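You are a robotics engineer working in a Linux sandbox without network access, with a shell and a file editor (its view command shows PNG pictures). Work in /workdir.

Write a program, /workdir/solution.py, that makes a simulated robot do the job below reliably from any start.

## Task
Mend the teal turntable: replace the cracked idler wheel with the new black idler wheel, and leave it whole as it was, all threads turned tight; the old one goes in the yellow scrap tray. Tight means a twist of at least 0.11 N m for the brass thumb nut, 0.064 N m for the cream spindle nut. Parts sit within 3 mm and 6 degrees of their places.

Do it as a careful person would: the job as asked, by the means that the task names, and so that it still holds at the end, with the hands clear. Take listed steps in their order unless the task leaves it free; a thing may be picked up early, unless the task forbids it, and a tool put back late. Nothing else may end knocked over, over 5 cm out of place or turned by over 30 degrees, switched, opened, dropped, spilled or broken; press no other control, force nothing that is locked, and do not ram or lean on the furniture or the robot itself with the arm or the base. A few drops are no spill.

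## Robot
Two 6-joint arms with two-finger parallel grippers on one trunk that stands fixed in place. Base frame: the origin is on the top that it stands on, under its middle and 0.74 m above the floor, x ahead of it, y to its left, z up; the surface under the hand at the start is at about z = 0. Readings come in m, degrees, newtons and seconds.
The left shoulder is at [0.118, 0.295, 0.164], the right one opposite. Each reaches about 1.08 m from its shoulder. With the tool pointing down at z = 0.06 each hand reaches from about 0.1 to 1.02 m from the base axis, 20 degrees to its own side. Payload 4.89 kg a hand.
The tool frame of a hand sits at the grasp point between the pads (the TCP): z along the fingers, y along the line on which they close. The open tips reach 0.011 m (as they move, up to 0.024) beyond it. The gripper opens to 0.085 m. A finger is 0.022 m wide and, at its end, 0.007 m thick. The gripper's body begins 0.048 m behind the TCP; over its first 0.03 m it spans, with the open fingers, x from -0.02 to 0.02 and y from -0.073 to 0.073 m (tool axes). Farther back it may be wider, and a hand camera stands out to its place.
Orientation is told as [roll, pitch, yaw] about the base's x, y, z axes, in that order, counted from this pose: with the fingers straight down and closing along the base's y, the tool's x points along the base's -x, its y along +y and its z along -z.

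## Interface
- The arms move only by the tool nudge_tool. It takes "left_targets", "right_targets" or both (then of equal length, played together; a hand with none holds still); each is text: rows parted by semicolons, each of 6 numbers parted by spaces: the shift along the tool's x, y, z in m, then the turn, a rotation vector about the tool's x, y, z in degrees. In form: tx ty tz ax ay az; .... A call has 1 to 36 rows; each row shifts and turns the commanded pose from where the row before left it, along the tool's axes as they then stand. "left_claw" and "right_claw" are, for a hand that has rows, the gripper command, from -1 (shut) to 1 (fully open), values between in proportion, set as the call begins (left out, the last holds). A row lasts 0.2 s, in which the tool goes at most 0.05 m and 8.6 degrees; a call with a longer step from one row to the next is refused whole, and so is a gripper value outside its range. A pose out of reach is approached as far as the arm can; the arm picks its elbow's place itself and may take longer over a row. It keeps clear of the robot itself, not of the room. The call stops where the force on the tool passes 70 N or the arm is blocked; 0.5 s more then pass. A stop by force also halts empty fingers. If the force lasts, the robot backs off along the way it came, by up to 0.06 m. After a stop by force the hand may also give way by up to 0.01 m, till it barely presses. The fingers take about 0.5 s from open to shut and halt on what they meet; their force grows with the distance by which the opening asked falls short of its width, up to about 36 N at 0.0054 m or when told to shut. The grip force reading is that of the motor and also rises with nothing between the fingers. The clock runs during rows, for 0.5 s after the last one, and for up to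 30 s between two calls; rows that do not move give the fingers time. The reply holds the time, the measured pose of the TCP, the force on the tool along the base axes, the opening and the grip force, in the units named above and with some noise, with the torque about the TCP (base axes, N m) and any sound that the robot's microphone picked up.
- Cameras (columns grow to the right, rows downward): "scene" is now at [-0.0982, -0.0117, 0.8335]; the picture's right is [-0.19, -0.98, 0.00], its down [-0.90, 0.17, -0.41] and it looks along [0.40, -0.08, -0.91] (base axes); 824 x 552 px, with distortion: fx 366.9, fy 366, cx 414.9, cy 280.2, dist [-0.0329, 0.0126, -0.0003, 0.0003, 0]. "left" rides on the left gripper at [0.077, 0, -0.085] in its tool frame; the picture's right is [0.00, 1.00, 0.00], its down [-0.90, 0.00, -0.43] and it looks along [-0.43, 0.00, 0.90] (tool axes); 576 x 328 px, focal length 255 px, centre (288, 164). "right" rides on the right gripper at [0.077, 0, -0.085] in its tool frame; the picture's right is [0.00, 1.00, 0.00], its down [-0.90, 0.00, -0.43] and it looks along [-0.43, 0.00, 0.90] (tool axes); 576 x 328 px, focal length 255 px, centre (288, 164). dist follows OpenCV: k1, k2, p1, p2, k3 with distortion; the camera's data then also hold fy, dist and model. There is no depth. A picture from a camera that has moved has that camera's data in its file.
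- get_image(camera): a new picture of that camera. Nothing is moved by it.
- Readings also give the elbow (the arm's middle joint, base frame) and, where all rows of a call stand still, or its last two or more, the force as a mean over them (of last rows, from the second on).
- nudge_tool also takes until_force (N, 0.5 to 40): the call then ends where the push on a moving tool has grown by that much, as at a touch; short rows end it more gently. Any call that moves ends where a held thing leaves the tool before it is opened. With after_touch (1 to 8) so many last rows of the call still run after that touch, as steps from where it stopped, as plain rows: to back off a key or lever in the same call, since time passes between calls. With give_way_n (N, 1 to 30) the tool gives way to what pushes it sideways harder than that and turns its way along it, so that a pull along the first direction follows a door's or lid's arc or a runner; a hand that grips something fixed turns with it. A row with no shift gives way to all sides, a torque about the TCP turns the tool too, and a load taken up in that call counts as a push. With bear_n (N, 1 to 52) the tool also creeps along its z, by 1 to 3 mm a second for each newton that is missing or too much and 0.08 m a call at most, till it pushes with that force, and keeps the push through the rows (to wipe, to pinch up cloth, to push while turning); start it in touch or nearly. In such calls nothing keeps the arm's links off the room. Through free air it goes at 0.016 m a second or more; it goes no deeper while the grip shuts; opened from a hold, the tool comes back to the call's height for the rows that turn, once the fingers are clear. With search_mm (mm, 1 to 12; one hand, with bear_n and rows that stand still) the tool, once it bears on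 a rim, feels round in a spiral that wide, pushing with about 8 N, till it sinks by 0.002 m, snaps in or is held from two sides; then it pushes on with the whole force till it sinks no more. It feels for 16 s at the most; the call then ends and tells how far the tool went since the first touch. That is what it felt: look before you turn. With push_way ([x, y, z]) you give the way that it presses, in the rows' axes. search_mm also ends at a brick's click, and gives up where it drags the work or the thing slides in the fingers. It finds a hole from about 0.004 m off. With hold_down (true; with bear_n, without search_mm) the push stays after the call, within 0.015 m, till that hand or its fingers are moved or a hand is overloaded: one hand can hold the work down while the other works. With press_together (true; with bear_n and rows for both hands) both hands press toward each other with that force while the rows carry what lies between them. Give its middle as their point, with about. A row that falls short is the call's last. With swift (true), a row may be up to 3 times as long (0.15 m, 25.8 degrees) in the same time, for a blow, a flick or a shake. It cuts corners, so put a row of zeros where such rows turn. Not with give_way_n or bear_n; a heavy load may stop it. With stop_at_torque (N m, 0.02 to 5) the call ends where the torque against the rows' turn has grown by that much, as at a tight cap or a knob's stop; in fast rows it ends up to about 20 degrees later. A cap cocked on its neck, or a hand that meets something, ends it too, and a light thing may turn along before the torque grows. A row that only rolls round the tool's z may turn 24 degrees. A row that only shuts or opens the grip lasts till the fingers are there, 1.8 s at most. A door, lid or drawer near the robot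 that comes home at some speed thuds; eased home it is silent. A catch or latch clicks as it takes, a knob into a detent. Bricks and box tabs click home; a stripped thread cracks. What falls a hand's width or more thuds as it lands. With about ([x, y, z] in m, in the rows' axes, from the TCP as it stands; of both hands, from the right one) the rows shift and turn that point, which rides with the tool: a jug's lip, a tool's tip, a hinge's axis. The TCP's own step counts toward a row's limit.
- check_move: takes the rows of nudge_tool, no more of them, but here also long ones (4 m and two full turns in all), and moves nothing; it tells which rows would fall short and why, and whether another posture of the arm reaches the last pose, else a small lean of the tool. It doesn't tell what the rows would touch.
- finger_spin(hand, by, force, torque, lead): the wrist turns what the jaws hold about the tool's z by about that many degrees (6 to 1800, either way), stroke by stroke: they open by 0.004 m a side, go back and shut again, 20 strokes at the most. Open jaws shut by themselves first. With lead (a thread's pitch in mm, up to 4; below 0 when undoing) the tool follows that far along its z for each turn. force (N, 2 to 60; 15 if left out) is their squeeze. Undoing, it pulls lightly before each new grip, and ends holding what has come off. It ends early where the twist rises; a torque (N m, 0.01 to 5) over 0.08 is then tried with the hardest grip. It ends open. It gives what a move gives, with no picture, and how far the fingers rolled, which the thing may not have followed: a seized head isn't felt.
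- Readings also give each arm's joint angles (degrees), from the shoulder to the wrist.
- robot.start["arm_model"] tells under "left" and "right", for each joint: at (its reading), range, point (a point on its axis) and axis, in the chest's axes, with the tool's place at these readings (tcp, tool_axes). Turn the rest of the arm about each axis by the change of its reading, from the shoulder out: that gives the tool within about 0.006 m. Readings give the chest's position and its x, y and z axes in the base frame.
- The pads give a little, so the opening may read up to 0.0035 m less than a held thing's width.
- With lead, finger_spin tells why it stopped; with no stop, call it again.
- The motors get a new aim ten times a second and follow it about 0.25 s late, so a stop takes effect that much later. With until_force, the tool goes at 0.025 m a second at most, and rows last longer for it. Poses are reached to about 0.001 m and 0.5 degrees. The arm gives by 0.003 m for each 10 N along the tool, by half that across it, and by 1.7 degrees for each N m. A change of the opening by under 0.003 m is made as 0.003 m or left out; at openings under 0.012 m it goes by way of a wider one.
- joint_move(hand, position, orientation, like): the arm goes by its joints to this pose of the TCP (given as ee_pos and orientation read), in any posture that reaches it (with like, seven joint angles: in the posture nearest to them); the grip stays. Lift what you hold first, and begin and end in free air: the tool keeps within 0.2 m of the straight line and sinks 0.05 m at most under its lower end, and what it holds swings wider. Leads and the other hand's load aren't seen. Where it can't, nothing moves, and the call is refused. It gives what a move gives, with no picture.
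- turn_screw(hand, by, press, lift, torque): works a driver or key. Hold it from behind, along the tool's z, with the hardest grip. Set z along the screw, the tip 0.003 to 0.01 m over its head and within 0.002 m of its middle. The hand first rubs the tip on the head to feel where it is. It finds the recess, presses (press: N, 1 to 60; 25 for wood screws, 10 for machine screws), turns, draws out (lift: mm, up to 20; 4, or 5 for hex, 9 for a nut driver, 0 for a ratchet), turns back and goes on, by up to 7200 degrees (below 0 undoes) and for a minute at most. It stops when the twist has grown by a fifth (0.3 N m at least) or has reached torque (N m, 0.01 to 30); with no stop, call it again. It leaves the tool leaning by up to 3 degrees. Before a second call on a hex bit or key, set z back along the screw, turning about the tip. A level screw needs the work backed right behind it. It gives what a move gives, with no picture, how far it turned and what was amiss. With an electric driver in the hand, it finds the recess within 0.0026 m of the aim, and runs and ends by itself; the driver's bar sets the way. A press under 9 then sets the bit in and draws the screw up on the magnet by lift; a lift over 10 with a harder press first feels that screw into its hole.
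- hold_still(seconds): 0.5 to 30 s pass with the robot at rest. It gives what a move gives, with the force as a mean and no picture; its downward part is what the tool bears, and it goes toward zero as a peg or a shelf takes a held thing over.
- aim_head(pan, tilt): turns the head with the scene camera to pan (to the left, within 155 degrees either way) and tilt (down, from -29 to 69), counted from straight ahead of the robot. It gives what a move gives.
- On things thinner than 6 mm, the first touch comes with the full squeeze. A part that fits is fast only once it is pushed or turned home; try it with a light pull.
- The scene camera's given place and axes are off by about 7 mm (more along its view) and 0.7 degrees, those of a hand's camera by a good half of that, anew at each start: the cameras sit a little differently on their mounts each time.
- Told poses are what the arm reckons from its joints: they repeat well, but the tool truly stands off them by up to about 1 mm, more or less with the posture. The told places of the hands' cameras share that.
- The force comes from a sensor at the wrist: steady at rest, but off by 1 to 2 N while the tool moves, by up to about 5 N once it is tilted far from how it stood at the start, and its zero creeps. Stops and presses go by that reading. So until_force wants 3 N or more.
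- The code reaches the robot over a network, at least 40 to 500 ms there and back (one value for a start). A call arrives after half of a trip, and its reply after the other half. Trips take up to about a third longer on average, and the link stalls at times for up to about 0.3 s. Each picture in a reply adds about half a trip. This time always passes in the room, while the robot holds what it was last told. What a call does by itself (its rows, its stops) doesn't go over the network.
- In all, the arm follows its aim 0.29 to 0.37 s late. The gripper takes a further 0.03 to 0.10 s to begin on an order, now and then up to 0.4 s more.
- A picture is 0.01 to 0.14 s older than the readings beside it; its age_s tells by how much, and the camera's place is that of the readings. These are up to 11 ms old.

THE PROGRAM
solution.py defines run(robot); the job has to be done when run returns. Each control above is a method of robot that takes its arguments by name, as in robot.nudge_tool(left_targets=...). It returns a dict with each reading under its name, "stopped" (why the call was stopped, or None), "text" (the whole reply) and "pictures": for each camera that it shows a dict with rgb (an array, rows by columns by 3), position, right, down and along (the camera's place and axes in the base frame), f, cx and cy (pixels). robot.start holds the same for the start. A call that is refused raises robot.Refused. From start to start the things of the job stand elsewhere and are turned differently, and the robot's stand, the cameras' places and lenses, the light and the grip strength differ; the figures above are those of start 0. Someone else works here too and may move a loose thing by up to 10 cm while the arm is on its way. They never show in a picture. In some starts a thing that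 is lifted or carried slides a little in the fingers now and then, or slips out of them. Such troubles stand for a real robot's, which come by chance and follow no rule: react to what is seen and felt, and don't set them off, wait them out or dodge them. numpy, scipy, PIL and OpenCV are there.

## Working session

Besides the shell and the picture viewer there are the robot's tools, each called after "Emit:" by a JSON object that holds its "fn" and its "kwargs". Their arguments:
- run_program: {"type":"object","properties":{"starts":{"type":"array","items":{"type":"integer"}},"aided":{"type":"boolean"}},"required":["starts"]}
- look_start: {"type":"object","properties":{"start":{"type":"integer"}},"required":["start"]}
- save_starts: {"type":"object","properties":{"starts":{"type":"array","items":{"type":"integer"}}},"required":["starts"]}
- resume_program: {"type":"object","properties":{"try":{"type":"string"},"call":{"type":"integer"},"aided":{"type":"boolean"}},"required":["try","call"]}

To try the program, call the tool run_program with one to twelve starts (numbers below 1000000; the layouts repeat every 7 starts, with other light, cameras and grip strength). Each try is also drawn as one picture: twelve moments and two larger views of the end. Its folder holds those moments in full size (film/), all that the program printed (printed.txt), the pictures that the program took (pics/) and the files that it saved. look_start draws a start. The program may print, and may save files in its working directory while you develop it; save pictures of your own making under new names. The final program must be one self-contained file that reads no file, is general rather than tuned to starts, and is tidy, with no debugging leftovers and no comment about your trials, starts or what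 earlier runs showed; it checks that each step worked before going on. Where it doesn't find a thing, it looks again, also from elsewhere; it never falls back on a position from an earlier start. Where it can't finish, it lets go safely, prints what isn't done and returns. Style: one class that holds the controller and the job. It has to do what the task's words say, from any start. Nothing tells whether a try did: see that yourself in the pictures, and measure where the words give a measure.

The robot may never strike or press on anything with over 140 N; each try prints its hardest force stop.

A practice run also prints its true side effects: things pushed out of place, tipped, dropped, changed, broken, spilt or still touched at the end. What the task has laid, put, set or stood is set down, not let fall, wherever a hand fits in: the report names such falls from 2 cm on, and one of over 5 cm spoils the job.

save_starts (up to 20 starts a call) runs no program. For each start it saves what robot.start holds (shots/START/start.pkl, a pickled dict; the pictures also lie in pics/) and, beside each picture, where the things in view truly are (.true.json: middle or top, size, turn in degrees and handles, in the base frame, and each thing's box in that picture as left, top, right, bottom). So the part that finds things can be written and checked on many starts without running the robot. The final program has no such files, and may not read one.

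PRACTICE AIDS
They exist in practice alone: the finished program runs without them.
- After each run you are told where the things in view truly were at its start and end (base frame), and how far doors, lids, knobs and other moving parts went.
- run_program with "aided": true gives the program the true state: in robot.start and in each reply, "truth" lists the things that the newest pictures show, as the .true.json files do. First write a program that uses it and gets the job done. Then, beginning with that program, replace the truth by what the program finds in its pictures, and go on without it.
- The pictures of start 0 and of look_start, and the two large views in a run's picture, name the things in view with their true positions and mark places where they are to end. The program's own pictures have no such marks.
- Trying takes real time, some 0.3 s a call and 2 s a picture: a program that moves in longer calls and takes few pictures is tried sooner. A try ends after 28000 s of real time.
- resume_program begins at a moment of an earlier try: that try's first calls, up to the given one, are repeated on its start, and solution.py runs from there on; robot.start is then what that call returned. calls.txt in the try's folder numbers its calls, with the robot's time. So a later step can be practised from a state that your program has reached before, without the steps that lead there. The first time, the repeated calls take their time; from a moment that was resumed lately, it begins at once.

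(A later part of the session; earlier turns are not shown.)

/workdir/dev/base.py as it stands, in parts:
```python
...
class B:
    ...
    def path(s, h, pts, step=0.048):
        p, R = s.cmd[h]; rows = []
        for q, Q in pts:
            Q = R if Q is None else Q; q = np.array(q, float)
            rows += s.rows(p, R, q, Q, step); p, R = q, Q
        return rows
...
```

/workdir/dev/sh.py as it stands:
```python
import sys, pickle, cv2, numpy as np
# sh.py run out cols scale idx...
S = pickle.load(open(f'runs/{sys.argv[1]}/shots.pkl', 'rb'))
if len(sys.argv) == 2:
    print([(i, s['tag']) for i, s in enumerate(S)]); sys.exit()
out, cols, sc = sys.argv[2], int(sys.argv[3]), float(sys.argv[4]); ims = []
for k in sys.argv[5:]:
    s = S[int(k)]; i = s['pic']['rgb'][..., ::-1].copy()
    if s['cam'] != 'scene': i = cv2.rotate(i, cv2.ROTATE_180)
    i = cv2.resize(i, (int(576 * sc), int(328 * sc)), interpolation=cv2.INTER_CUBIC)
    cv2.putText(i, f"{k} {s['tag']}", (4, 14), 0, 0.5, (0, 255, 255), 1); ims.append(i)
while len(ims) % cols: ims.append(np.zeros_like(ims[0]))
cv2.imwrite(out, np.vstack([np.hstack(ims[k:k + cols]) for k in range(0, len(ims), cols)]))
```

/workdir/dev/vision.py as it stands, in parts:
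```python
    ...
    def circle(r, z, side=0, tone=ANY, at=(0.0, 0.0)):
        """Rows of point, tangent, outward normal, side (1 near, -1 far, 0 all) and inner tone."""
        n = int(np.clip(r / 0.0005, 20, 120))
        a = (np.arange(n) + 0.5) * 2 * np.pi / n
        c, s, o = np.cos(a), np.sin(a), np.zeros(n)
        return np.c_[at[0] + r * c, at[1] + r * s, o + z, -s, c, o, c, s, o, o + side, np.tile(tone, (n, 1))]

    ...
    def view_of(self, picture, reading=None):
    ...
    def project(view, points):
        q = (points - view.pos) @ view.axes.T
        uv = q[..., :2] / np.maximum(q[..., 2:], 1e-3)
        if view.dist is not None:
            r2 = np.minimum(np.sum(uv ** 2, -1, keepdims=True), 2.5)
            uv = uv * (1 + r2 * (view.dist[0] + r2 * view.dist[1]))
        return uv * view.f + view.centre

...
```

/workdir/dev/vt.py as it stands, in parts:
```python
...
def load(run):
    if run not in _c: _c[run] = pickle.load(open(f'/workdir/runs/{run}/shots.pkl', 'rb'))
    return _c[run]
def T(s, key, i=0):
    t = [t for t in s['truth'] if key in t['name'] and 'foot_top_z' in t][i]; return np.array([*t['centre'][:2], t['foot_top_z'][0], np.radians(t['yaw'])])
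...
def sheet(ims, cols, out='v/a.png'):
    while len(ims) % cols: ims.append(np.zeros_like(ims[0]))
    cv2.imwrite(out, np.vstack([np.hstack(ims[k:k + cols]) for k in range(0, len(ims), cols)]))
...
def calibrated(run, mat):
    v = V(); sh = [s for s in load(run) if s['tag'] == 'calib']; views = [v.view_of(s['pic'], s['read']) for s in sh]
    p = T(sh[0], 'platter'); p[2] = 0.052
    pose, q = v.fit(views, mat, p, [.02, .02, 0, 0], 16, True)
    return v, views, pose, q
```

```bash
cd /workdir; python dev/sh.py 007_start0; python dev/sh.py 007_start0 v/a.png 3 1.0 3 7 10 11 14 15 19 20 22 23 24 25 32 39 40; cat runs/007_start0/log.txt | cut -c1-220 | head -120
```

```text
[(0, 'scene'), (1, 'scene2'), (2, 'calib'), (3, 'calib'), (4, 'calib'), (5, 'calib'), (6, 'calib'), (7, 'pull'), (8, 'pull'), (9, 'held'), (10, 'parked'), (11, 'ring'), (12, 'ring grip'), (13, 'held'), (14, 'parked'), (15, 'hub'), (16, 'hub grip'), (17, 'hub lift'), (18, 'held'), (19, 'parked'), (20, 'mech'), (21, 'scene3'), (22, 'mech'), (23, 'mech'), (24, 'mech'), (25, 'thumb'), (26, 'pull'), (27, 'pull'), (28, 'pull'), (29, 'pull'), (30, 'held'), (31, 'parked'), (32, 'thumb'), (33, 'pull'), (34, 'pull'), (35, 'pull'), (36, 'pull'), (37, 'held'), (38, 'parked'), (39, 'bridge'), (40, 'bridge')]
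[  14] park   t7.3 [0.5875, 0.518, 0.38] e [-0.2, 0.1, 0.0] [0.0, 0.0, 0.0] F [-0.4, 0.1, 0.6] T [-0.03, -0.06, -0.01] o 0.0853 0.1
[  21] via    t11.5 [0.2124, 0.1062, 0.1999] e [-0.6, 1.2, -0.1] [-0.1, -0.1, -89.8] F [0.2, 0.1, 0.2] T [-0.01, 0.03, 0.0] o 0.0853 0.0
[  25] go     t13.3 [0.213, 0.1059, 0.1599] e [0.0, 0.9, -0.1] [-0.1, -0.1, -89.7] F [-0.7, 0.1, 0.8] T [-0.02, -0.1, 0.01] o 0.0853 0.0
[  30] go     t16.9 [0.2123, 0.1052, 0.1595] e [-0.7, 0.2, -0.5] [0.0, -0.1, 0.2] F [-0.3, 0.2, 0.5] T [-0.04, -0.05, 0.01] o 0.0853 0.0
[  37] go     t20.4 [0.2124, 0.1052, 0.1598] e [-0.6, 0.2, -0.2] [0.1, -0.1, 90.1] F [-0.2, 0.4, 0.1] T [-0.05, -0.04, 0.01] o 0.0853 0.0
[  40] go     t22.2 [0.2332, 0.1255, 0.22] e [0.2, 0.5, 0.0] [0.1, -0.1, 90.1] F [-0.4, 0.5, 0.2] T [-0.08, -0.07, 0.0] o 0.0853 0.1
[  47] go     t25.5 [0.2126, 0.105, 0.1601] e [-0.4, -0.0, 0.1] [0.1, 0.2, 0.1] F [-0.1, -0.2, 0.0] T [0.03, -0.01, 0.0] o 0.0451 0.0
[  48] go     t26.5 [0.2128, 0.1052, 0.1356] e [-0.2, 0.2, -0.4] [0.1, 0.2, 0.3] F [-0.3, 0.3, 0.3] T [-0.05, -0.05, 0.01] o 0.0451 0.1
[  52] back   t29.1 [0.2125, 0.1049, 0.1355] e [-0.5, -0.1, -0.5] [-0.2, 0.1, 153.0] F [-0.2, 0.1, 0.4] T [-0.03, -0.03, -0.01] o 0.0405 0.0
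[  58] grip   t30.8 [0.2128, 0.1053, 0.1357] e [-0.2, 0.3, -0.3] [-0.2, 0.1, 153.2] F [-0.06, 0.12, 0.86] T [0.08, -0.08, 0.02] o 0.0321 36.1
[  74] turn   t34.9 [0.2132, 0.1057, 0.1365] e [0.2, 0.7, 0.5] [-0.1, -0.1, 123.6] F [-1.28, -0.43, 3.23] T [0.04, -0.07, -0.02] o 0.0321 35.2
[  80] back   t38.9 [0.213, 0.1056, 0.1357] e [0.0, 0.6, -0.3] [0.1, 0.0, 152.8] F [0.0, 0.0, 0.1] T [0.01, 0.0, 0.0] o 0.0405 0.1
[  90] grip   t41.4 [0.213, 0.1055, 0.1358] e [0.0, 0.5, -1.1] [0.1, 0.0, 153.0] F [0.05, -0.58, -0.48] T [0.03, -0.05, 0.01] o 0.0316 35.5
[ 104] turn   t45.4 [0.213, 0.1056, 0.1367] e [0.0, 0.6, -0.2] [-0.1, 0.0, 123.1] F [-0.16, -0.89, -0.01] T [0.11, -0.03, 0.0] o 0.0316 35.8
[ 110] back   t50.2 [0.213, 0.1052, 0.137] e [0.0, 0.2, 0.1] [-0.1, -0.1, 153.1] F [-0.4, 0.2, 0.5] T [-0.02, -0.06, -0.01] o 0.0405 0.1
[ 114] grip   t51.9 [0.213, 0.1052, 0.1371] e [0.0, 0.2, -0.7] [-0.1, -0.1, 153.1] F [-0.42, 0.33, 0.98] T [0.02, -0.07, -0.01] o 0.0316 35.9
[ 129] turn   t55.9 [0.2131, 0.1054, 0.1382] e [0.1, 0.4, 0.4] [-0.1, 0.1, 123.4] F [-0.68, 0.55, 3.76] T [-0.1, -0.04, -0.02] o 0.0316 35.7
[ 135] back   t59.9 [0.2129, 0.1052, 0.1373] e [-0.1, 0.2, -0.5] [0.0, -0.2, 153.1] F [-0.3, -0.1, 0.1] T [0.02, -0.04, -0.02] o 0.0408 0.0
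[ 141] grip   t62.4 [0.213, 0.1052, 0.1374] e [0.0, 0.2, -1.4] [0.1, -0.1, 153.1] F [0.36, -0.08, -0.05] T [0.02, -0.08, -0.01] o 0.0321 35.6
[ 158] turn   t66.4 [0.2134, 0.1054, 0.1381] e [0.4, 0.4, -0.7] [0.0, -0.2, 123.0] F [-0.25, -0.28, -0.05] T [-0.02, -0.05, 0.0] o 0.0321 36.0
[ 163] back   t71.2 [0.2134, 0.1051, 0.1381] e [0.4, 0.1, -0.7] [0.1, -0.1, 153.1] F [0.3, -0.4, -0.4] T [0.05, 0.05, -0.01] o 0.0405 0.0
[ 174] grip   t73.7 [0.2134, 0.1052, 0.1382] e [0.4, 0.2, -1.5] [0.1, -0.1, 153.1] F [1.02, -0.27, -0.55] T [0.06, 0.02, 0.0] o 0.0316 36.1
[ 196] turn   t77.7 [0.2131, 0.1053, 0.1394] e [0.1, 0.3, -0.3] [-0.2, -0.1, 123.3] F [-0.46, -0.55, 0.31] T [0.04, -0.11, -0.01] o 0.0316 35.7
[ 207] back   t82.6 [0.2125, 0.105, 0.1389] e [-0.5, 0.0, -0.8] [0.3, 0.0, 153.1] F [-0.1, -0.3, 0.2] T [0.04, -0.02, -0.01] o 0.0405 0.1
[ 214] grip   t85.0 [0.2128, 0.1055, 0.1391] e [-0.2, 0.5, -1.5] [0.2, 0.0, 153.1] F [-0.01, -1.17, -0.02] T [0.14, -0.1, -0.02] o 0.0316 35.7
[ 230] turn   t89.0 [0.2131, 0.1057, 0.1399] e [0.1, 0.7, -0.7] [0.2, -0.1, 123.1] F [-1.08, -0.85, 0.22] T [0.03, -0.06, 0.0] o 0.0316 35.7
[ 241] pull   t91.2 [0.2131, 0.1057, 0.1399] e [0.1, 0.7, -3.7] [0.2, 0.0, 123.0] F [0.62, -1.44, -9.53] T [0.05, -0.07, 0.0] o 0.0316 35.3
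[ 243]    T cream spindle nut [0.213, 0.105, 0.125] [0.032, 0.032, 0.018] 83.0 0 [0.116, 0.134]
[ 248] relax  t92.6 [0.2131, 0.1057, 0.1399] e [0.1, 0.7, -0.7] [0.2, -0.1, 123.0] F [-1.0, 0.3, -0.9] T [0.07, -0.04, 0.0] o 0.0316 36.2
[ 256] back   t97.4 [0.213, 0.1052, 0.1398] e [0.0, 0.2, -0.8] [-0.1, -0.2, 153.2] F [-0.4, -0.1, 0.4] T [0.02, -0.07, -0.02] o 0.0408 0.0
[ 263] grip   t99.0 [0.213, 0.1053, 0.14] e [0.0, 0.3, -1.5] [-0.2, -0.1, 153.2] F [-0.17, 0.0, 0.35] T [0.04, -0.15, -0.01] o 0.0321 35.6
[ 283] turn   t103.1 [0.2133, 0.1054, 0.1408] e [0.3, 0.4, -0.7] [0.1, -0.1, 123.2] F [-0.5, 0.19, 0.31] T [-0.03, -0.06, -0.01] o 0.0321 35.8
[ 294] pull   t105.3 [0.2131, 0.1052, 0.1438] e [0.1, 0.2, -0.7] [0.1, -0.1, 123.2] F [-0.85, 0.05, 0.22] T [-0.04, -0.15, -0.02] o 0.0321 35.8
[ 296]    T cream spindle nut [0.213, 0.105, 0.129] [0.032, 0.032, 0.018] 53.0 0 [0.12, 0.138]
[ 301] via    t107.4 [0.2129, 0.1055, 0.2102] e [-0.1, 0.5, 0.2] [0.1, -0.1, 123.2] F [-0.15, 0.15, -0.38] T [0.04, 0.03, -0.01] o 0.0321 35.7
[ 308] mid    t109.9 [0.2124, 0.1055, 0.2095] e [-0.6, 0.5, -0.5] [0.0, 0.0, -41.3] F [-0.1, 0.5, -0.3] T [-0.08, -0.02, -0.01] o 0.0321 35.8
[ 318] via    t113.2 [0.3497, 0.3455, 0.0339] e [-0.3, 0.5, -0.1] [-0.2, -0.1, -0.2] F [0.41, 0.07, 0.23] T [-0.03, 0.01, -0.01] o 0.0321 36.2
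[ 323] down   t115.5 [0.3501, 0.3451, 0.0243] e [0.1, 0.1, 4.3] [-0.2, -0.1, -0.2] F [-0.3, -0.3, 1.8] T [0.01, -0.07, -0.01] o 0.0321 35.2 stopped in row 8 (left hand): the force on the tool changed by as much as was as
[ 326] open   t116.9 [0.3501, 0.3451, 0.0243] e [0.0, 0.0, 0.0] [-0.2, -0.1, -0.2] F [-0.39, -0.32, 1.37] T [0.03, -0.05, -0.01] o 0.0475 0.0
[ 329] go     t118.3 [0.3497, 0.3451, 0.0745] e [-0.4, 0.0, 0.2] [-0.2, -0.1, -0.2] F [-0.3, -0.4, 0.4] T [0.05, -0.05, -0.02] o 0.0475 0.0
[ 330]    T cream spindle nut [0.35, 0.345, 0.009] [0.032, 0.032, 0.018] -70.0 0 [0.0, 0.018]
[ 335] via    t121.7 [0.2141, 0.1046, 0.1599] e [1.1, -0.4, -0.1] [0.2, 0.2, 0.3] F [-0.3, 0.2, 0.4] T [-0.03, -0.06, 0.0] o 0.0475 0.1
[ 336]    T red centre ring [0.213, 0.105, 0.101] [0.038, 0.038, 0.015] -97.0 0 [0.094, 0.109]
[ 336]    T turntable platter [0.213, 0.105, 0.081] [0.188, 0.188, 0.057] -97.0 0 [0.052, 0.109]
[ 336]    T teal turntable [0.209, 0.067, 0.062] [0.3, 0.22, 0.124] -97.0 0 [0.0, 0.124]
[ 339] go     t123.0 [0.2139, 0.1042, 0.1191] e [0.9, -0.8, 0.1] [0.2, 0.2, 0.3] F [0.2, 0.0, 0.5] T [0.01, 0.01, -0.01] o 0.0524 0.1
[ 343] grip   t124.8 [0.2135, 0.1044, 0.1185] e [0.5, -0.6, -0.5] [0.1, 0.1, 0.3] F [0.37, -0.07, 0.75] T [0.0, 0.06, -0.01] o 0.0375 35.5
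[ 350] via    t127.0 [0.2139, 0.1043, 0.2096] e [0.9, -0.7, -0.4] [0.1, 0.2, 0.3] F [-0.32, -0.07, 0.31] T [0.05, 0.03, -0.01] o 0.0375 35.6
[ 354] mid    t128.5 [0.2138, 0.1043, 0.2094] e [0.8, -0.7, -0.6] [0.0, 0.2, -41.5] F [-0.2, 0.2, 0.2] T [-0.03, -0.03, -0.01] o 0.0375 36.0
[ 364] via    t131.9 [0.4297, 0.3459, 0.0336] e [-0.3, 0.9, 0.6] [0.2, 0.1, 0.1] F [0.23, 0.03, -0.23] T [0.0, -0.04, 0.0] o 0.0375 35.8
[ 370] down   t133.9 [0.4299, 0.3457, 0.0252] e [-0.1, 0.7, 6.2] [0.2, 0.1, 0.1] F [-0.6, 0.3, 1.0] T [-0.03, -0.1, -0.01] o 0.0375 36.3 stopped in row 6 (left hand): the force on the tool changed by as much as was asked
[ 373] open   t135.3 [0.4299, 0.3457, 0.0251] e [0.0, 0.0, -0.1] [0.2, 0.2, 0.1] F [-0.77, 0.37, 0.51] T [-0.06, -0.1, -0.01] o 0.0529 0.0
[ 375] go     t136.7 [0.4299, 0.3457, 0.0752] e [0.0, 0.0, -0.0] [0.2, 0.1, 0.1] F [0.3, 0.1, 0.3] T [-0.01, 0.03, -0.02] o 0.0529 0.0
[ 376]    T red centre ring [0.43, 0.346, 0.008] [0.038, 0.038, 0.015] -97.0 0 [0.0, 0.015]
[ 382] via    t140.3 [0.2136, 0.1047, 0.1605] e [0.6, -0.3, 0.5] [-0.1, 0.0, 0.1] F [0.3, 0.3, 1.2] T [-0.04, 0.02, 0.0] o 0.0529 0.1
[ 383]    T turntable platter [0.213, 0.105, 0.081] [0.188, 0.188, 0.057] -97.0 0 [0.052, 0.109]
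[ 383]    T teal turntable [0.209, 0.067, 0.062] [0.3, 0.22, 0.124] -97.0 0 [0.0, 0.124]
[ 386] go     t142.0 [0.2139, 0.1042, 0.1196] e [0.9, -0.8, -0.4] [-0.1, 0.0, 0.1] F [0.29, -0.24, 0.14] T [-0.04, -0.04, -0.01] o 0.0448 0.1
[ 392] grip   t143.6 [0.2137, 0.1046, 0.1196] e [0.7, -0.4, -0.4] [-0.1, 0.0, 0.1] F [-0.48, 0.5, 0.67] T [0.02, -0.06, 0.0] o 0.0235 35.7
[ 402] go     t146.0 [0.2135, 0.1049, 0.1285] e [0.5, -0.1, -1.5] [0.0, 0.0, 0.1] F [0.31, -0.06, -4.6] T [0.06, -0.04, -0.02] o 0.0235 35.6
[ 411] via    t148.3 [0.2134, 0.1044, 0.2296] e [0.4, -0.6, -0.4] [0.0, 0.0, 0.1] F [-0.61, 0.09, -3.67] T [0.06, -0.06, -0.02] o 0.0235 35.7
[ 417] mid    t149.8 [0.2133, 0.1044, 0.2295] e [0.3, -0.6, -0.5] [-0.1, 0.0, -41.5] F [-0.3, -0.2, -3.2] T [0.02, -0.06, -0.02] o 0.0235 35.6
[ 429] via    t153.8 [0.3998, 0.5099, 0.0755] e [-0.2, -0.1, -0.5] [0.2, -0.1, 0.1] F [0.12, 0.63, -4.58] T [-0.06, -0.1, -0.01] o 0.0235 35.7
[ 435] down   t155.8 [0.3996, 0.5096, 0.0681] e [-0.4, -0.4, 6.1] [0.2, -0.1, 0.1] F [-0.2, -0.2, -3.5] T [0.04, -0.04, -0.02] o 0.0235 35.1 stopped in row 6 (left hand): the force on the tool changed by as much as was a
[ 438] open   t157.2 [0.3998, 0.5098, 0.068] e [0.2, 0.2, -0.1] [0.1, -0.1, 0.1] F [-0.4, 0.31, 0.02] T [-0.03, -0.1, -0.01] o 0.0456 0.0
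[ 441] go     t158.7 [0.3999, 0.5097, 0.1186] e [0.3, 0.1, 0.5] [0.2, -0.1, 0.1] F [-0.5, -0.1, 0.0] T [0.01, -0.08, -0.01] o 0.0456 0.1
[ 442]    T turntable platter [0.399, 0.51, 0.029] [0.188, 0.188, 0.057] -98.0 0 [0.0, 0.057]
[ 448] via    t162.4 [0.2138, 0.1058, 0.2021] e [0.8, 0.8, 2.1] [-0.2, 0.0, 0.1] F [0.3, 0.5, -0.1] T [-0.06, 0.05, -0.01] o 0.0853 0.0
[ 450]    T teal turntable [0.209, 0.067, 0.062] [0.3, 0.22, 0.124] -97.0 0 [0.0, 0.124]
[ 450]    T black idler wheel [0.037, -0.232, 0.024] [0.044, 0.044, 0.016] -101.0 0 [0.016, 0.032]
[ 450]    T blue keeper bar [0.147, 0.113, 0.072] [0.08, 0.016, 0.006] -97.0 0 [0.068, 0.075]
[ 450]    T turntable platter [0.399, 0.51, 0.029] [0.188, 0.188, 0.057] -98.0 0 [0.0, 0.057]
[ 450]    T red centre ring [0.43, 0.346, 0.008] [0.038, 0.038, 0.015] -97.0 0 [0.0, 0.015]
[ 450]    T brass thumb nut [0.15, 0.145, 0.08] [0.02, 0.02, 0.012] -97.0 0 [0.074, 0.086]
[ 450]    T brass thumb nut [0.143, 0.081, 0.08] [0.02, 0.02, 0.012] -97.0 0 [0.074, 0.086]
[ 450]    T cream spindle nut [0.35, 0.345, 0.009] [0.032, 0.032, 0.018] -70.0 0 [0.0, 0.018]
[ 450]    T cracked idler wheel [0.147, 0.113, 0.06] [0.044, 0.044, 0.016] -97.0 0 [0.052, 0.068]
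[ 450]    T turntable leaflet [0.457, 0.027, 0.133] [0.42, 0.193, 0.265] -88.0 0 [0.0, 0.265]
[ 450]    T yellow scrap tray [0.23, -0.192, 0.013] [0.12, 0.1, 0.025] -113.0 0 [0.0, 0.025]
[ 450]    T spare part board [0.037, -0.232, 0.013] [0.14, 0.11, 0.025] -101.0 0 [0.0, 0.025]
[ 453] go     t164.5 [0.1471, 0.1137, 0.1464] e [0.1, 0.7, 1.4] [-0.3, 0.0, 0.1] F [0.1, 0.3, 0.6] T [-0.05, 0.0, -0.03] o 0.0853 0.1
[ 458] go     t168.0 [0.1475, 0.1134, 0.147] e [0.5, 0.4, 2.0] [-0.2, -0.2, -90.0] F [-0.5, -0.7, 0.0] T [0.11, -0.07, -0.02] o 0.0853 0.1
[ 463] go     t171.0 [0.1472, 0.1134, 0.1466] e [0.2, 0.4, 1.6] [0.0, 0.0, -150.1] F [-0.2, -0.2, 0.1] T [0.04, -0.05, -0.01] o 0.0853 0.1
[ 464]    T brass thumb nut [0.15, 0.145, 0.08] [0.02, 0.02, 0.012] -97.0 0 [0.074, 0.086]
[ 464]    T brass thumb nut [0.143, 0.081, 0.08] [0.02, 0.02, 0.012] -97.0 0 [0.074, 0.086]
[ 464]    T cracked idler wheel [0.147, 0.113, 0.06] [0.044, 0.044, 0.016] -97.0 0 [0.052, 0.068]
[ 468] go     t173.7 [0.1502, 0.1459, 0.1466] e [0.2, 0.9, 1.6] [0.0, -0.5, -89.6] F [0.2, -0.8, 0.5] T [0.11, 0.01, -0.01] o 0.0321 0.0
[ 471] go     t174.9 [0.1506, 0.1458, 0.1216] e [0.6, 0.8, 2.1] [0.0, -0.4, -89.8] F [-0.1, -0.3, 0.5] T [0.05, -0.02, 0.0] o 0.0321 0.0
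[ 474] go     t177.1 [0.1505, 0.1456, 0.101] e [0.5, 0.6, 1.5] [0.0, -0.4, -89.8] F [-0.5, 0.1, 0.4] T [-0.01, -0.08, -0.02] o 0.0321 0.0
[ 478] back   t178.9 [0.1506, 0.1453, 0.1011] e [0.6, 0.3, 1.6] [0.3, -0.1, 150.9] F [-0.4, 0.6, 0.8] T [-0.08, -0.07, 0.0] o 0.0281 0.0
[ 483] grip   t180.5 [0.1503, 0.1447, 0.1015] e [0.3, -0.3, 2.0] [0.4, -0.1, 150.9] F [-1.49, -1.26, 1.3] T [0.0, 0.01, 0.03] o 0.02 35.1
[ 499] turn   t184.5 [0.1503, 0.1448, 0.1022] e [0.3, -0.2, 2.7] [0.0, 0.3, 121.1] F [-1.24, 0.76, 3.67] T [-0.04, 0.02, -0.04] o 0.02 35.8
[ 507] back   t188.9 [0.1504, 0.1448, 0.1011] e [0.4, -0.2, 1.6] [0.0, -0.1, 150.8] F [0.3, 0.3, 0.0] T [-0.03, 0.03, -0.02] o 0.0284 0.0
[ 516] grip   t191.3 [0.1503, 0.1447, 0.1012] e [0.3, -0.3, 0.8] [0.1, 0.0, 150.8] F [-0.55, -1.65, 0.14] T [-0.04, -0.07, 0.0] o 0.0197 35.9
[ 534] turn   t195.3 [0.1504, 0.1449, 0.1019] e [0.4, -0.1, 1.5] [0.3, 0.4, 121.2] F [-1.52, -4.35, 0.05] T [-0.05, -0.11, 0.0] o 0.0197 35.8
[ 546] back   t200.2 [0.1507, 0.1453, 0.1019] e [0.7, 0.3, 1.5] [0.2, 0.0, 150.9] F [-0.3, 0.3, 0.5] T [-0.04, -0.05, -0.01] o 0.0275 0.1
[ 552] grip   t201.8 [0.1504, 0.1449, 0.1022] e [0.4, -0.1, 0.9] [0.3, 0.0, 150.9] F [-1.43, -2.64, 0.23] T [-0.09, -0.05, -0.01] o 0.0197 35.3
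[ 570] turn   t205.8 [0.1502, 0.1447, 0.1033] e [0.2, -0.3, 2.0] [0.0, 0.1, 121.1] F [0.31, -0.23, 0.73] T [0.06, 0.05, -0.02] o 0.0197 36.0
[ 579] back   t209.9 [0.1502, 0.1451, 0.1029] e [0.2, 0.1, 1.6] [0.2, -0.2, 150.7] F [-1.0, 0.9, 0.4] T [-0.13, -0.14, -0.02] o 0.0275 0.0
[ 585] grip   t211.5 [0.1501, 0.1449, 0.103] e [0.1, -0.1, 0.8] [0.3, -0.2, 150.8] F [-1.26, -0.9, 0.32] T [-0.12, -0.14, -0.01] o 0.02 36.0
[ 601] turn   t215.5 [0.1502, 0.1449, 0.1037] e [0.2, -0.1, 1.5] [0.2, 0.2, 121.0] F [-0.58, -0.15, -0.05] T [0.04, 0.03, 0.0] o 0.02 35.7
[ 609] pull   t217.7 [0.1502, 0.1449, 0.1037] e [0.2, -0.1, -1.5] [0.1, 0.2, 121.0] F [1.08, -1.29, -9.92] T [0.02, -0.03, 0.01] o 0.02 36.0
[ 611]    T brass thumb nut [0.15, 0.145, 0.084] [0.02, 0.02, 0.012] 144.0 0 [0.078, 0.09]
[ 611]    T brass thumb nut [0.143, 0.081, 0.08] [0.02, 0.02, 0.012] -97.0 0 [0.074, 0.086]
[ 614] relax  t219.0 [0.1502, 0.1449, 0.1037] e [0.2, -0.1, 1.4] [0.1, 0.2, 121.0] F [-0.7, 0.8, -0.2] T [0.02, 0.02, -0.01] o 0.02 35.7
[ 620] back   t223.1 [0.1502, 0.1448, 0.1035] e [0.2, -0.2, 1.2] [0.2, -0.1, 150.9] F [-0.1, 0.3, 0.5] T [-0.04, -0.02, -0.01] o 0.0284 0.1
[ 628] grip   t225.5 [0.1502, 0.1447, 0.1037] e [0.2, -0.3, 0.5] [0.2, 0.1, 151.0] F [-0.17, -0.88, 0.52] T [-0.01, -0.04, 0.01] o 0.0197 35.6
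[ 646] turn   t229.5 [0.1502, 0.1448, 0.1049] e [0.2, -0.2, 1.7] [0.2, 0.2, 121.0] F [-0.27, -0.93, 0.16] T [0.08, -0.1, 0.01] o 0.0197 36.1
[ 653] pull   t231.7 [0.1502, 0.1447, 0.1051] e [0.2, -0.3, -1.1] [0.3, 0.2, 121.0] F [1.98, -2.9, -8.99] T [0.05, -0.05, -0.01] o 0.0197 36.2
[ 654]    T brass thumb nut [0.15, 0.145, 0.085] [0.02, 0.02, 0.012] 112.0 0 [0.079, 0.091]
[ 654]    T brass thumb nut [0.143, 0.081, 0.08] [0.02, 0.02, 0.012] -97.0 0 [0.074, 0.086]
[ 658] relax  t233.1 [0.1503, 0.1447, 0.1051] e [0.3, -0.3, 1.9] [0.2, 0.2, 121.0] F [0.2, -0.8, -0.6] T [0.08, -0.02, 0.01] o 0.0197 36.5
[ 667] back   t237.9 [0.1504, 0.1453, 0.105] e [0.4, 0.3, 1.8] [0.2, 0.0, 150.9] F [-0.5, -0.1, 0.1] T [0.02, -0.08, -0.02] o 0.0275 0.2
[ 670] grip   t239.5 [0.15, 0.1449, 0.1052] e [0.0, -0.1, 1.1] [0.2, 0.0, 150.9] F [-0.39, -3.02, -0.47] T [0.03, 0.04, -0.03] o 0.02 35.6
[ 688] turn   t243.6 [0.1502, 0.145, 0.1058] e [0.2, 0.0, 1.7] [0.1, 0.2, 121.0] F [-0.56, -0.38, 0.73] T [0.04, 0.01, -0.03] o 0.0197 36.1
[ 697] pull   t245.8 [0.1502, 0.145, 0.1059] e [0.2, 0.0, -1.2] [0.0, 0.1, 120.9] F [1.06, -1.69, -8.96] T [0.1, -0.06, -0.03] o 0.0197 35.6
[ 698]    T brass thumb nut [0.15, 0.145, 0.086] [0.02, 0.02, 0.012] 84.0 0 [0.08, 0.092]
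[ 698]    T brass thumb nut [0.143, 0.081, 0.08] [0.02, 0.02, 0.012] -97.0 0 [0.074, 0.086]
[ 704] relax  t247.1 [0.1502, 0.145, 0.1059] e [0.2, 0.0, 1.8] [0.0, 0.1, 120.9] F [-1.0, -0.3, 0.7] T [0.17, -0.06, -0.04] o 0.0197 35.6
[ 712] back   t251.1 [0.1503, 0.1456, 0.1057] e [0.3, 0.6, 1.6] [0.1, -0.1, 150.9] F [0.1, 0.2, -0.3] T [-0.01, 0.0, -0.02] o 0.0275 0.1
```

View /workdir/v/a.png

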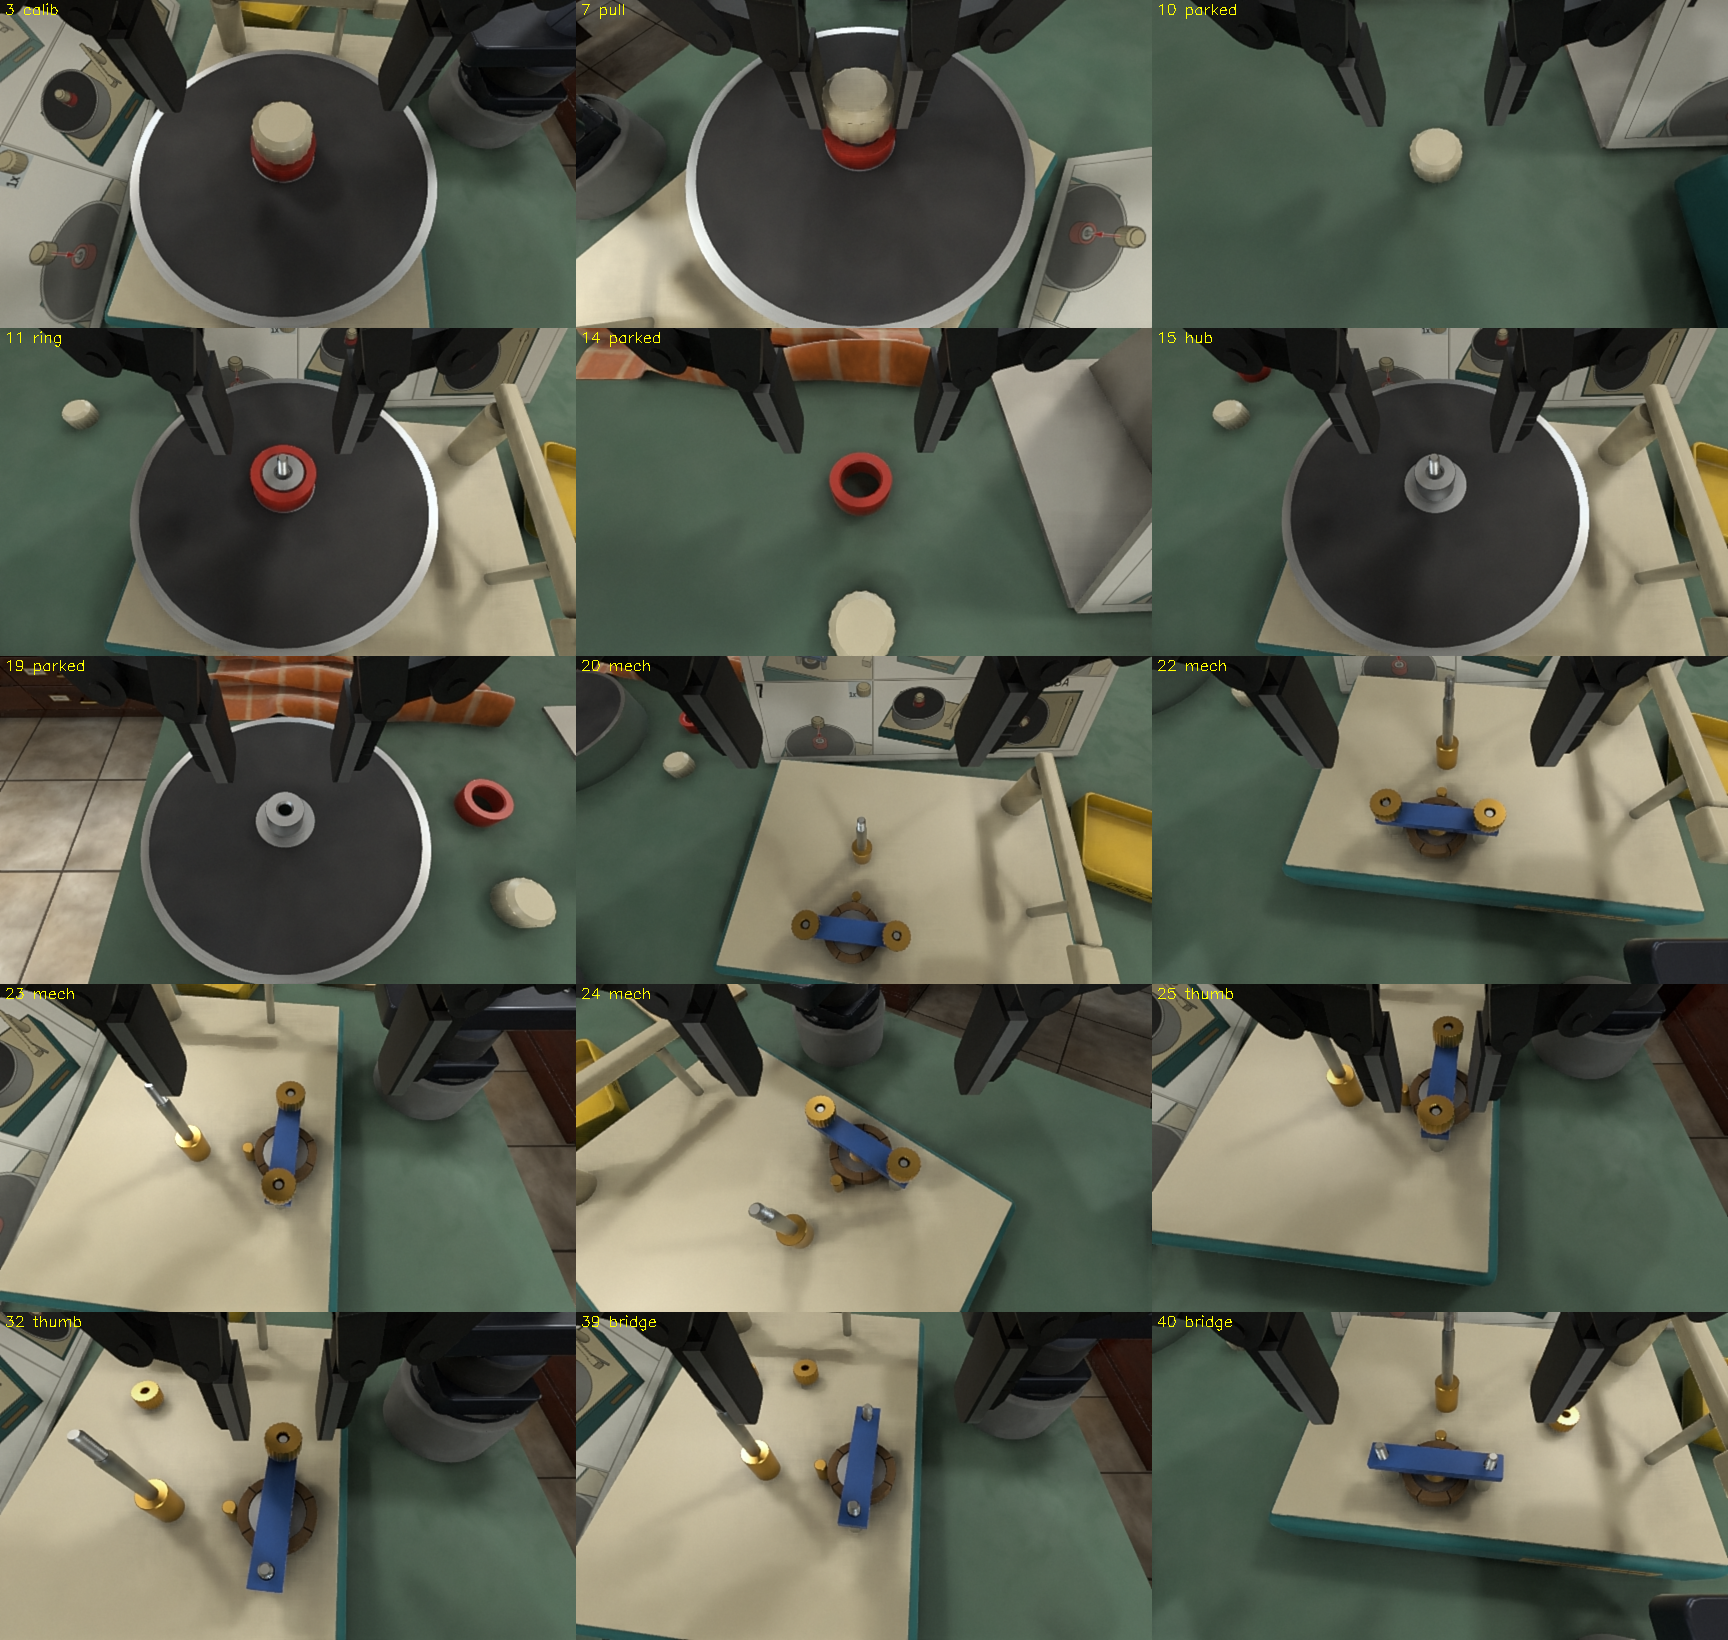

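View /workdir/start0/pics/000_scene.png

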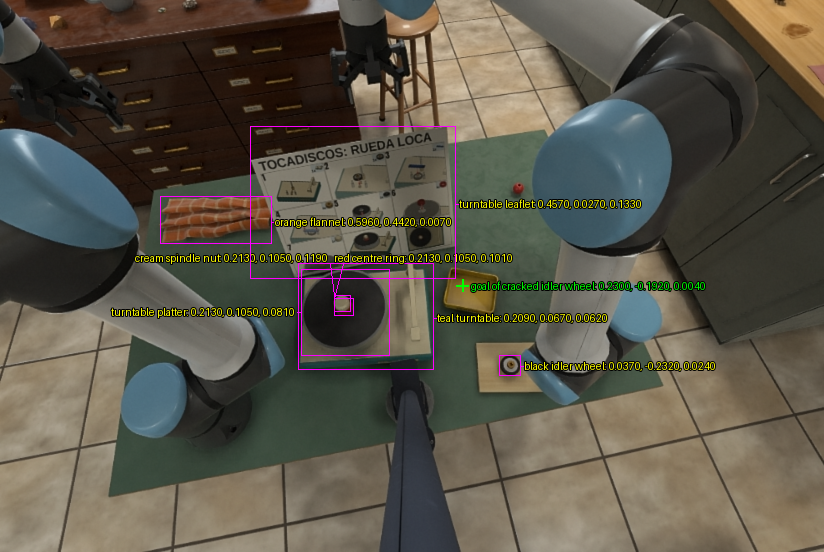

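```bash
cd /workdir; cat > dev/t3.py <<'E'
import sys; sys.path.insert(0, 'dev')
from vt import *
mat = V.circle(0.0887, 0.042, 0, DARK)
def crop(v, s, p, half=45, size=360):
    view = v.view_of(s['pic'], s['read']); c = np.round(v.project(view, np.array(p)[None])[0])
    im = cv2.resize(cv2.getRectSubPix(s['pic']['rgb'][..., ::-1].copy(), (2*half, 2*half), (c[0]+.5, c[1]+.5)), (size, size), interpolation=cv2.INTER_CUBIC)
    return cv2.rotate(im, cv2.ROTATE_180)
ims = []
for run in ('007_start0', '007_start1', '007_start4'):
    v = calibrated(run, mat)[0]; S = load(run)
    for i, key, dz, k in ((3, 'cream', .008, 0), (9, 'cream', .008, 0), (11, 'ring', .008, 0), (13, 'ring', .008, 0), (18, 'platter', .055, 0)):
        ims.append(crop(v, S[i], T(S[i], key, k)[:3] + [0, 0, dz], 55))
v = calibrated('007_start0', mat)[0]; S = load('007_start0')
for i, key, dz in ((25, 'thumb', .006), (30, 'thumb', .006), (31, 'thumb', .006), (39, 'keeper', 0), (40, 'keeper', 0)):
    t = [t for t in S[i]['truth'] if key in t['name'] and 'foot_top_z' in t]
    k = int(np.argmin([np.linalg.norm(np.array(x['centre'][:2]) - S[i]['read']['left_ee_pos'][:2]) for x in t]))
    ims.append(crop(v, S[i], T(S[i], key, k)[:3] + [0, 0, dz], 45 if key == 'thumb' else 80))
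sheet(ims, 5)
E
python dev/t3.py; python dev/sh.py 008_start2 v/b.png 3 1.0 1 10 11 12 13 15
```

```text
(no output)
```

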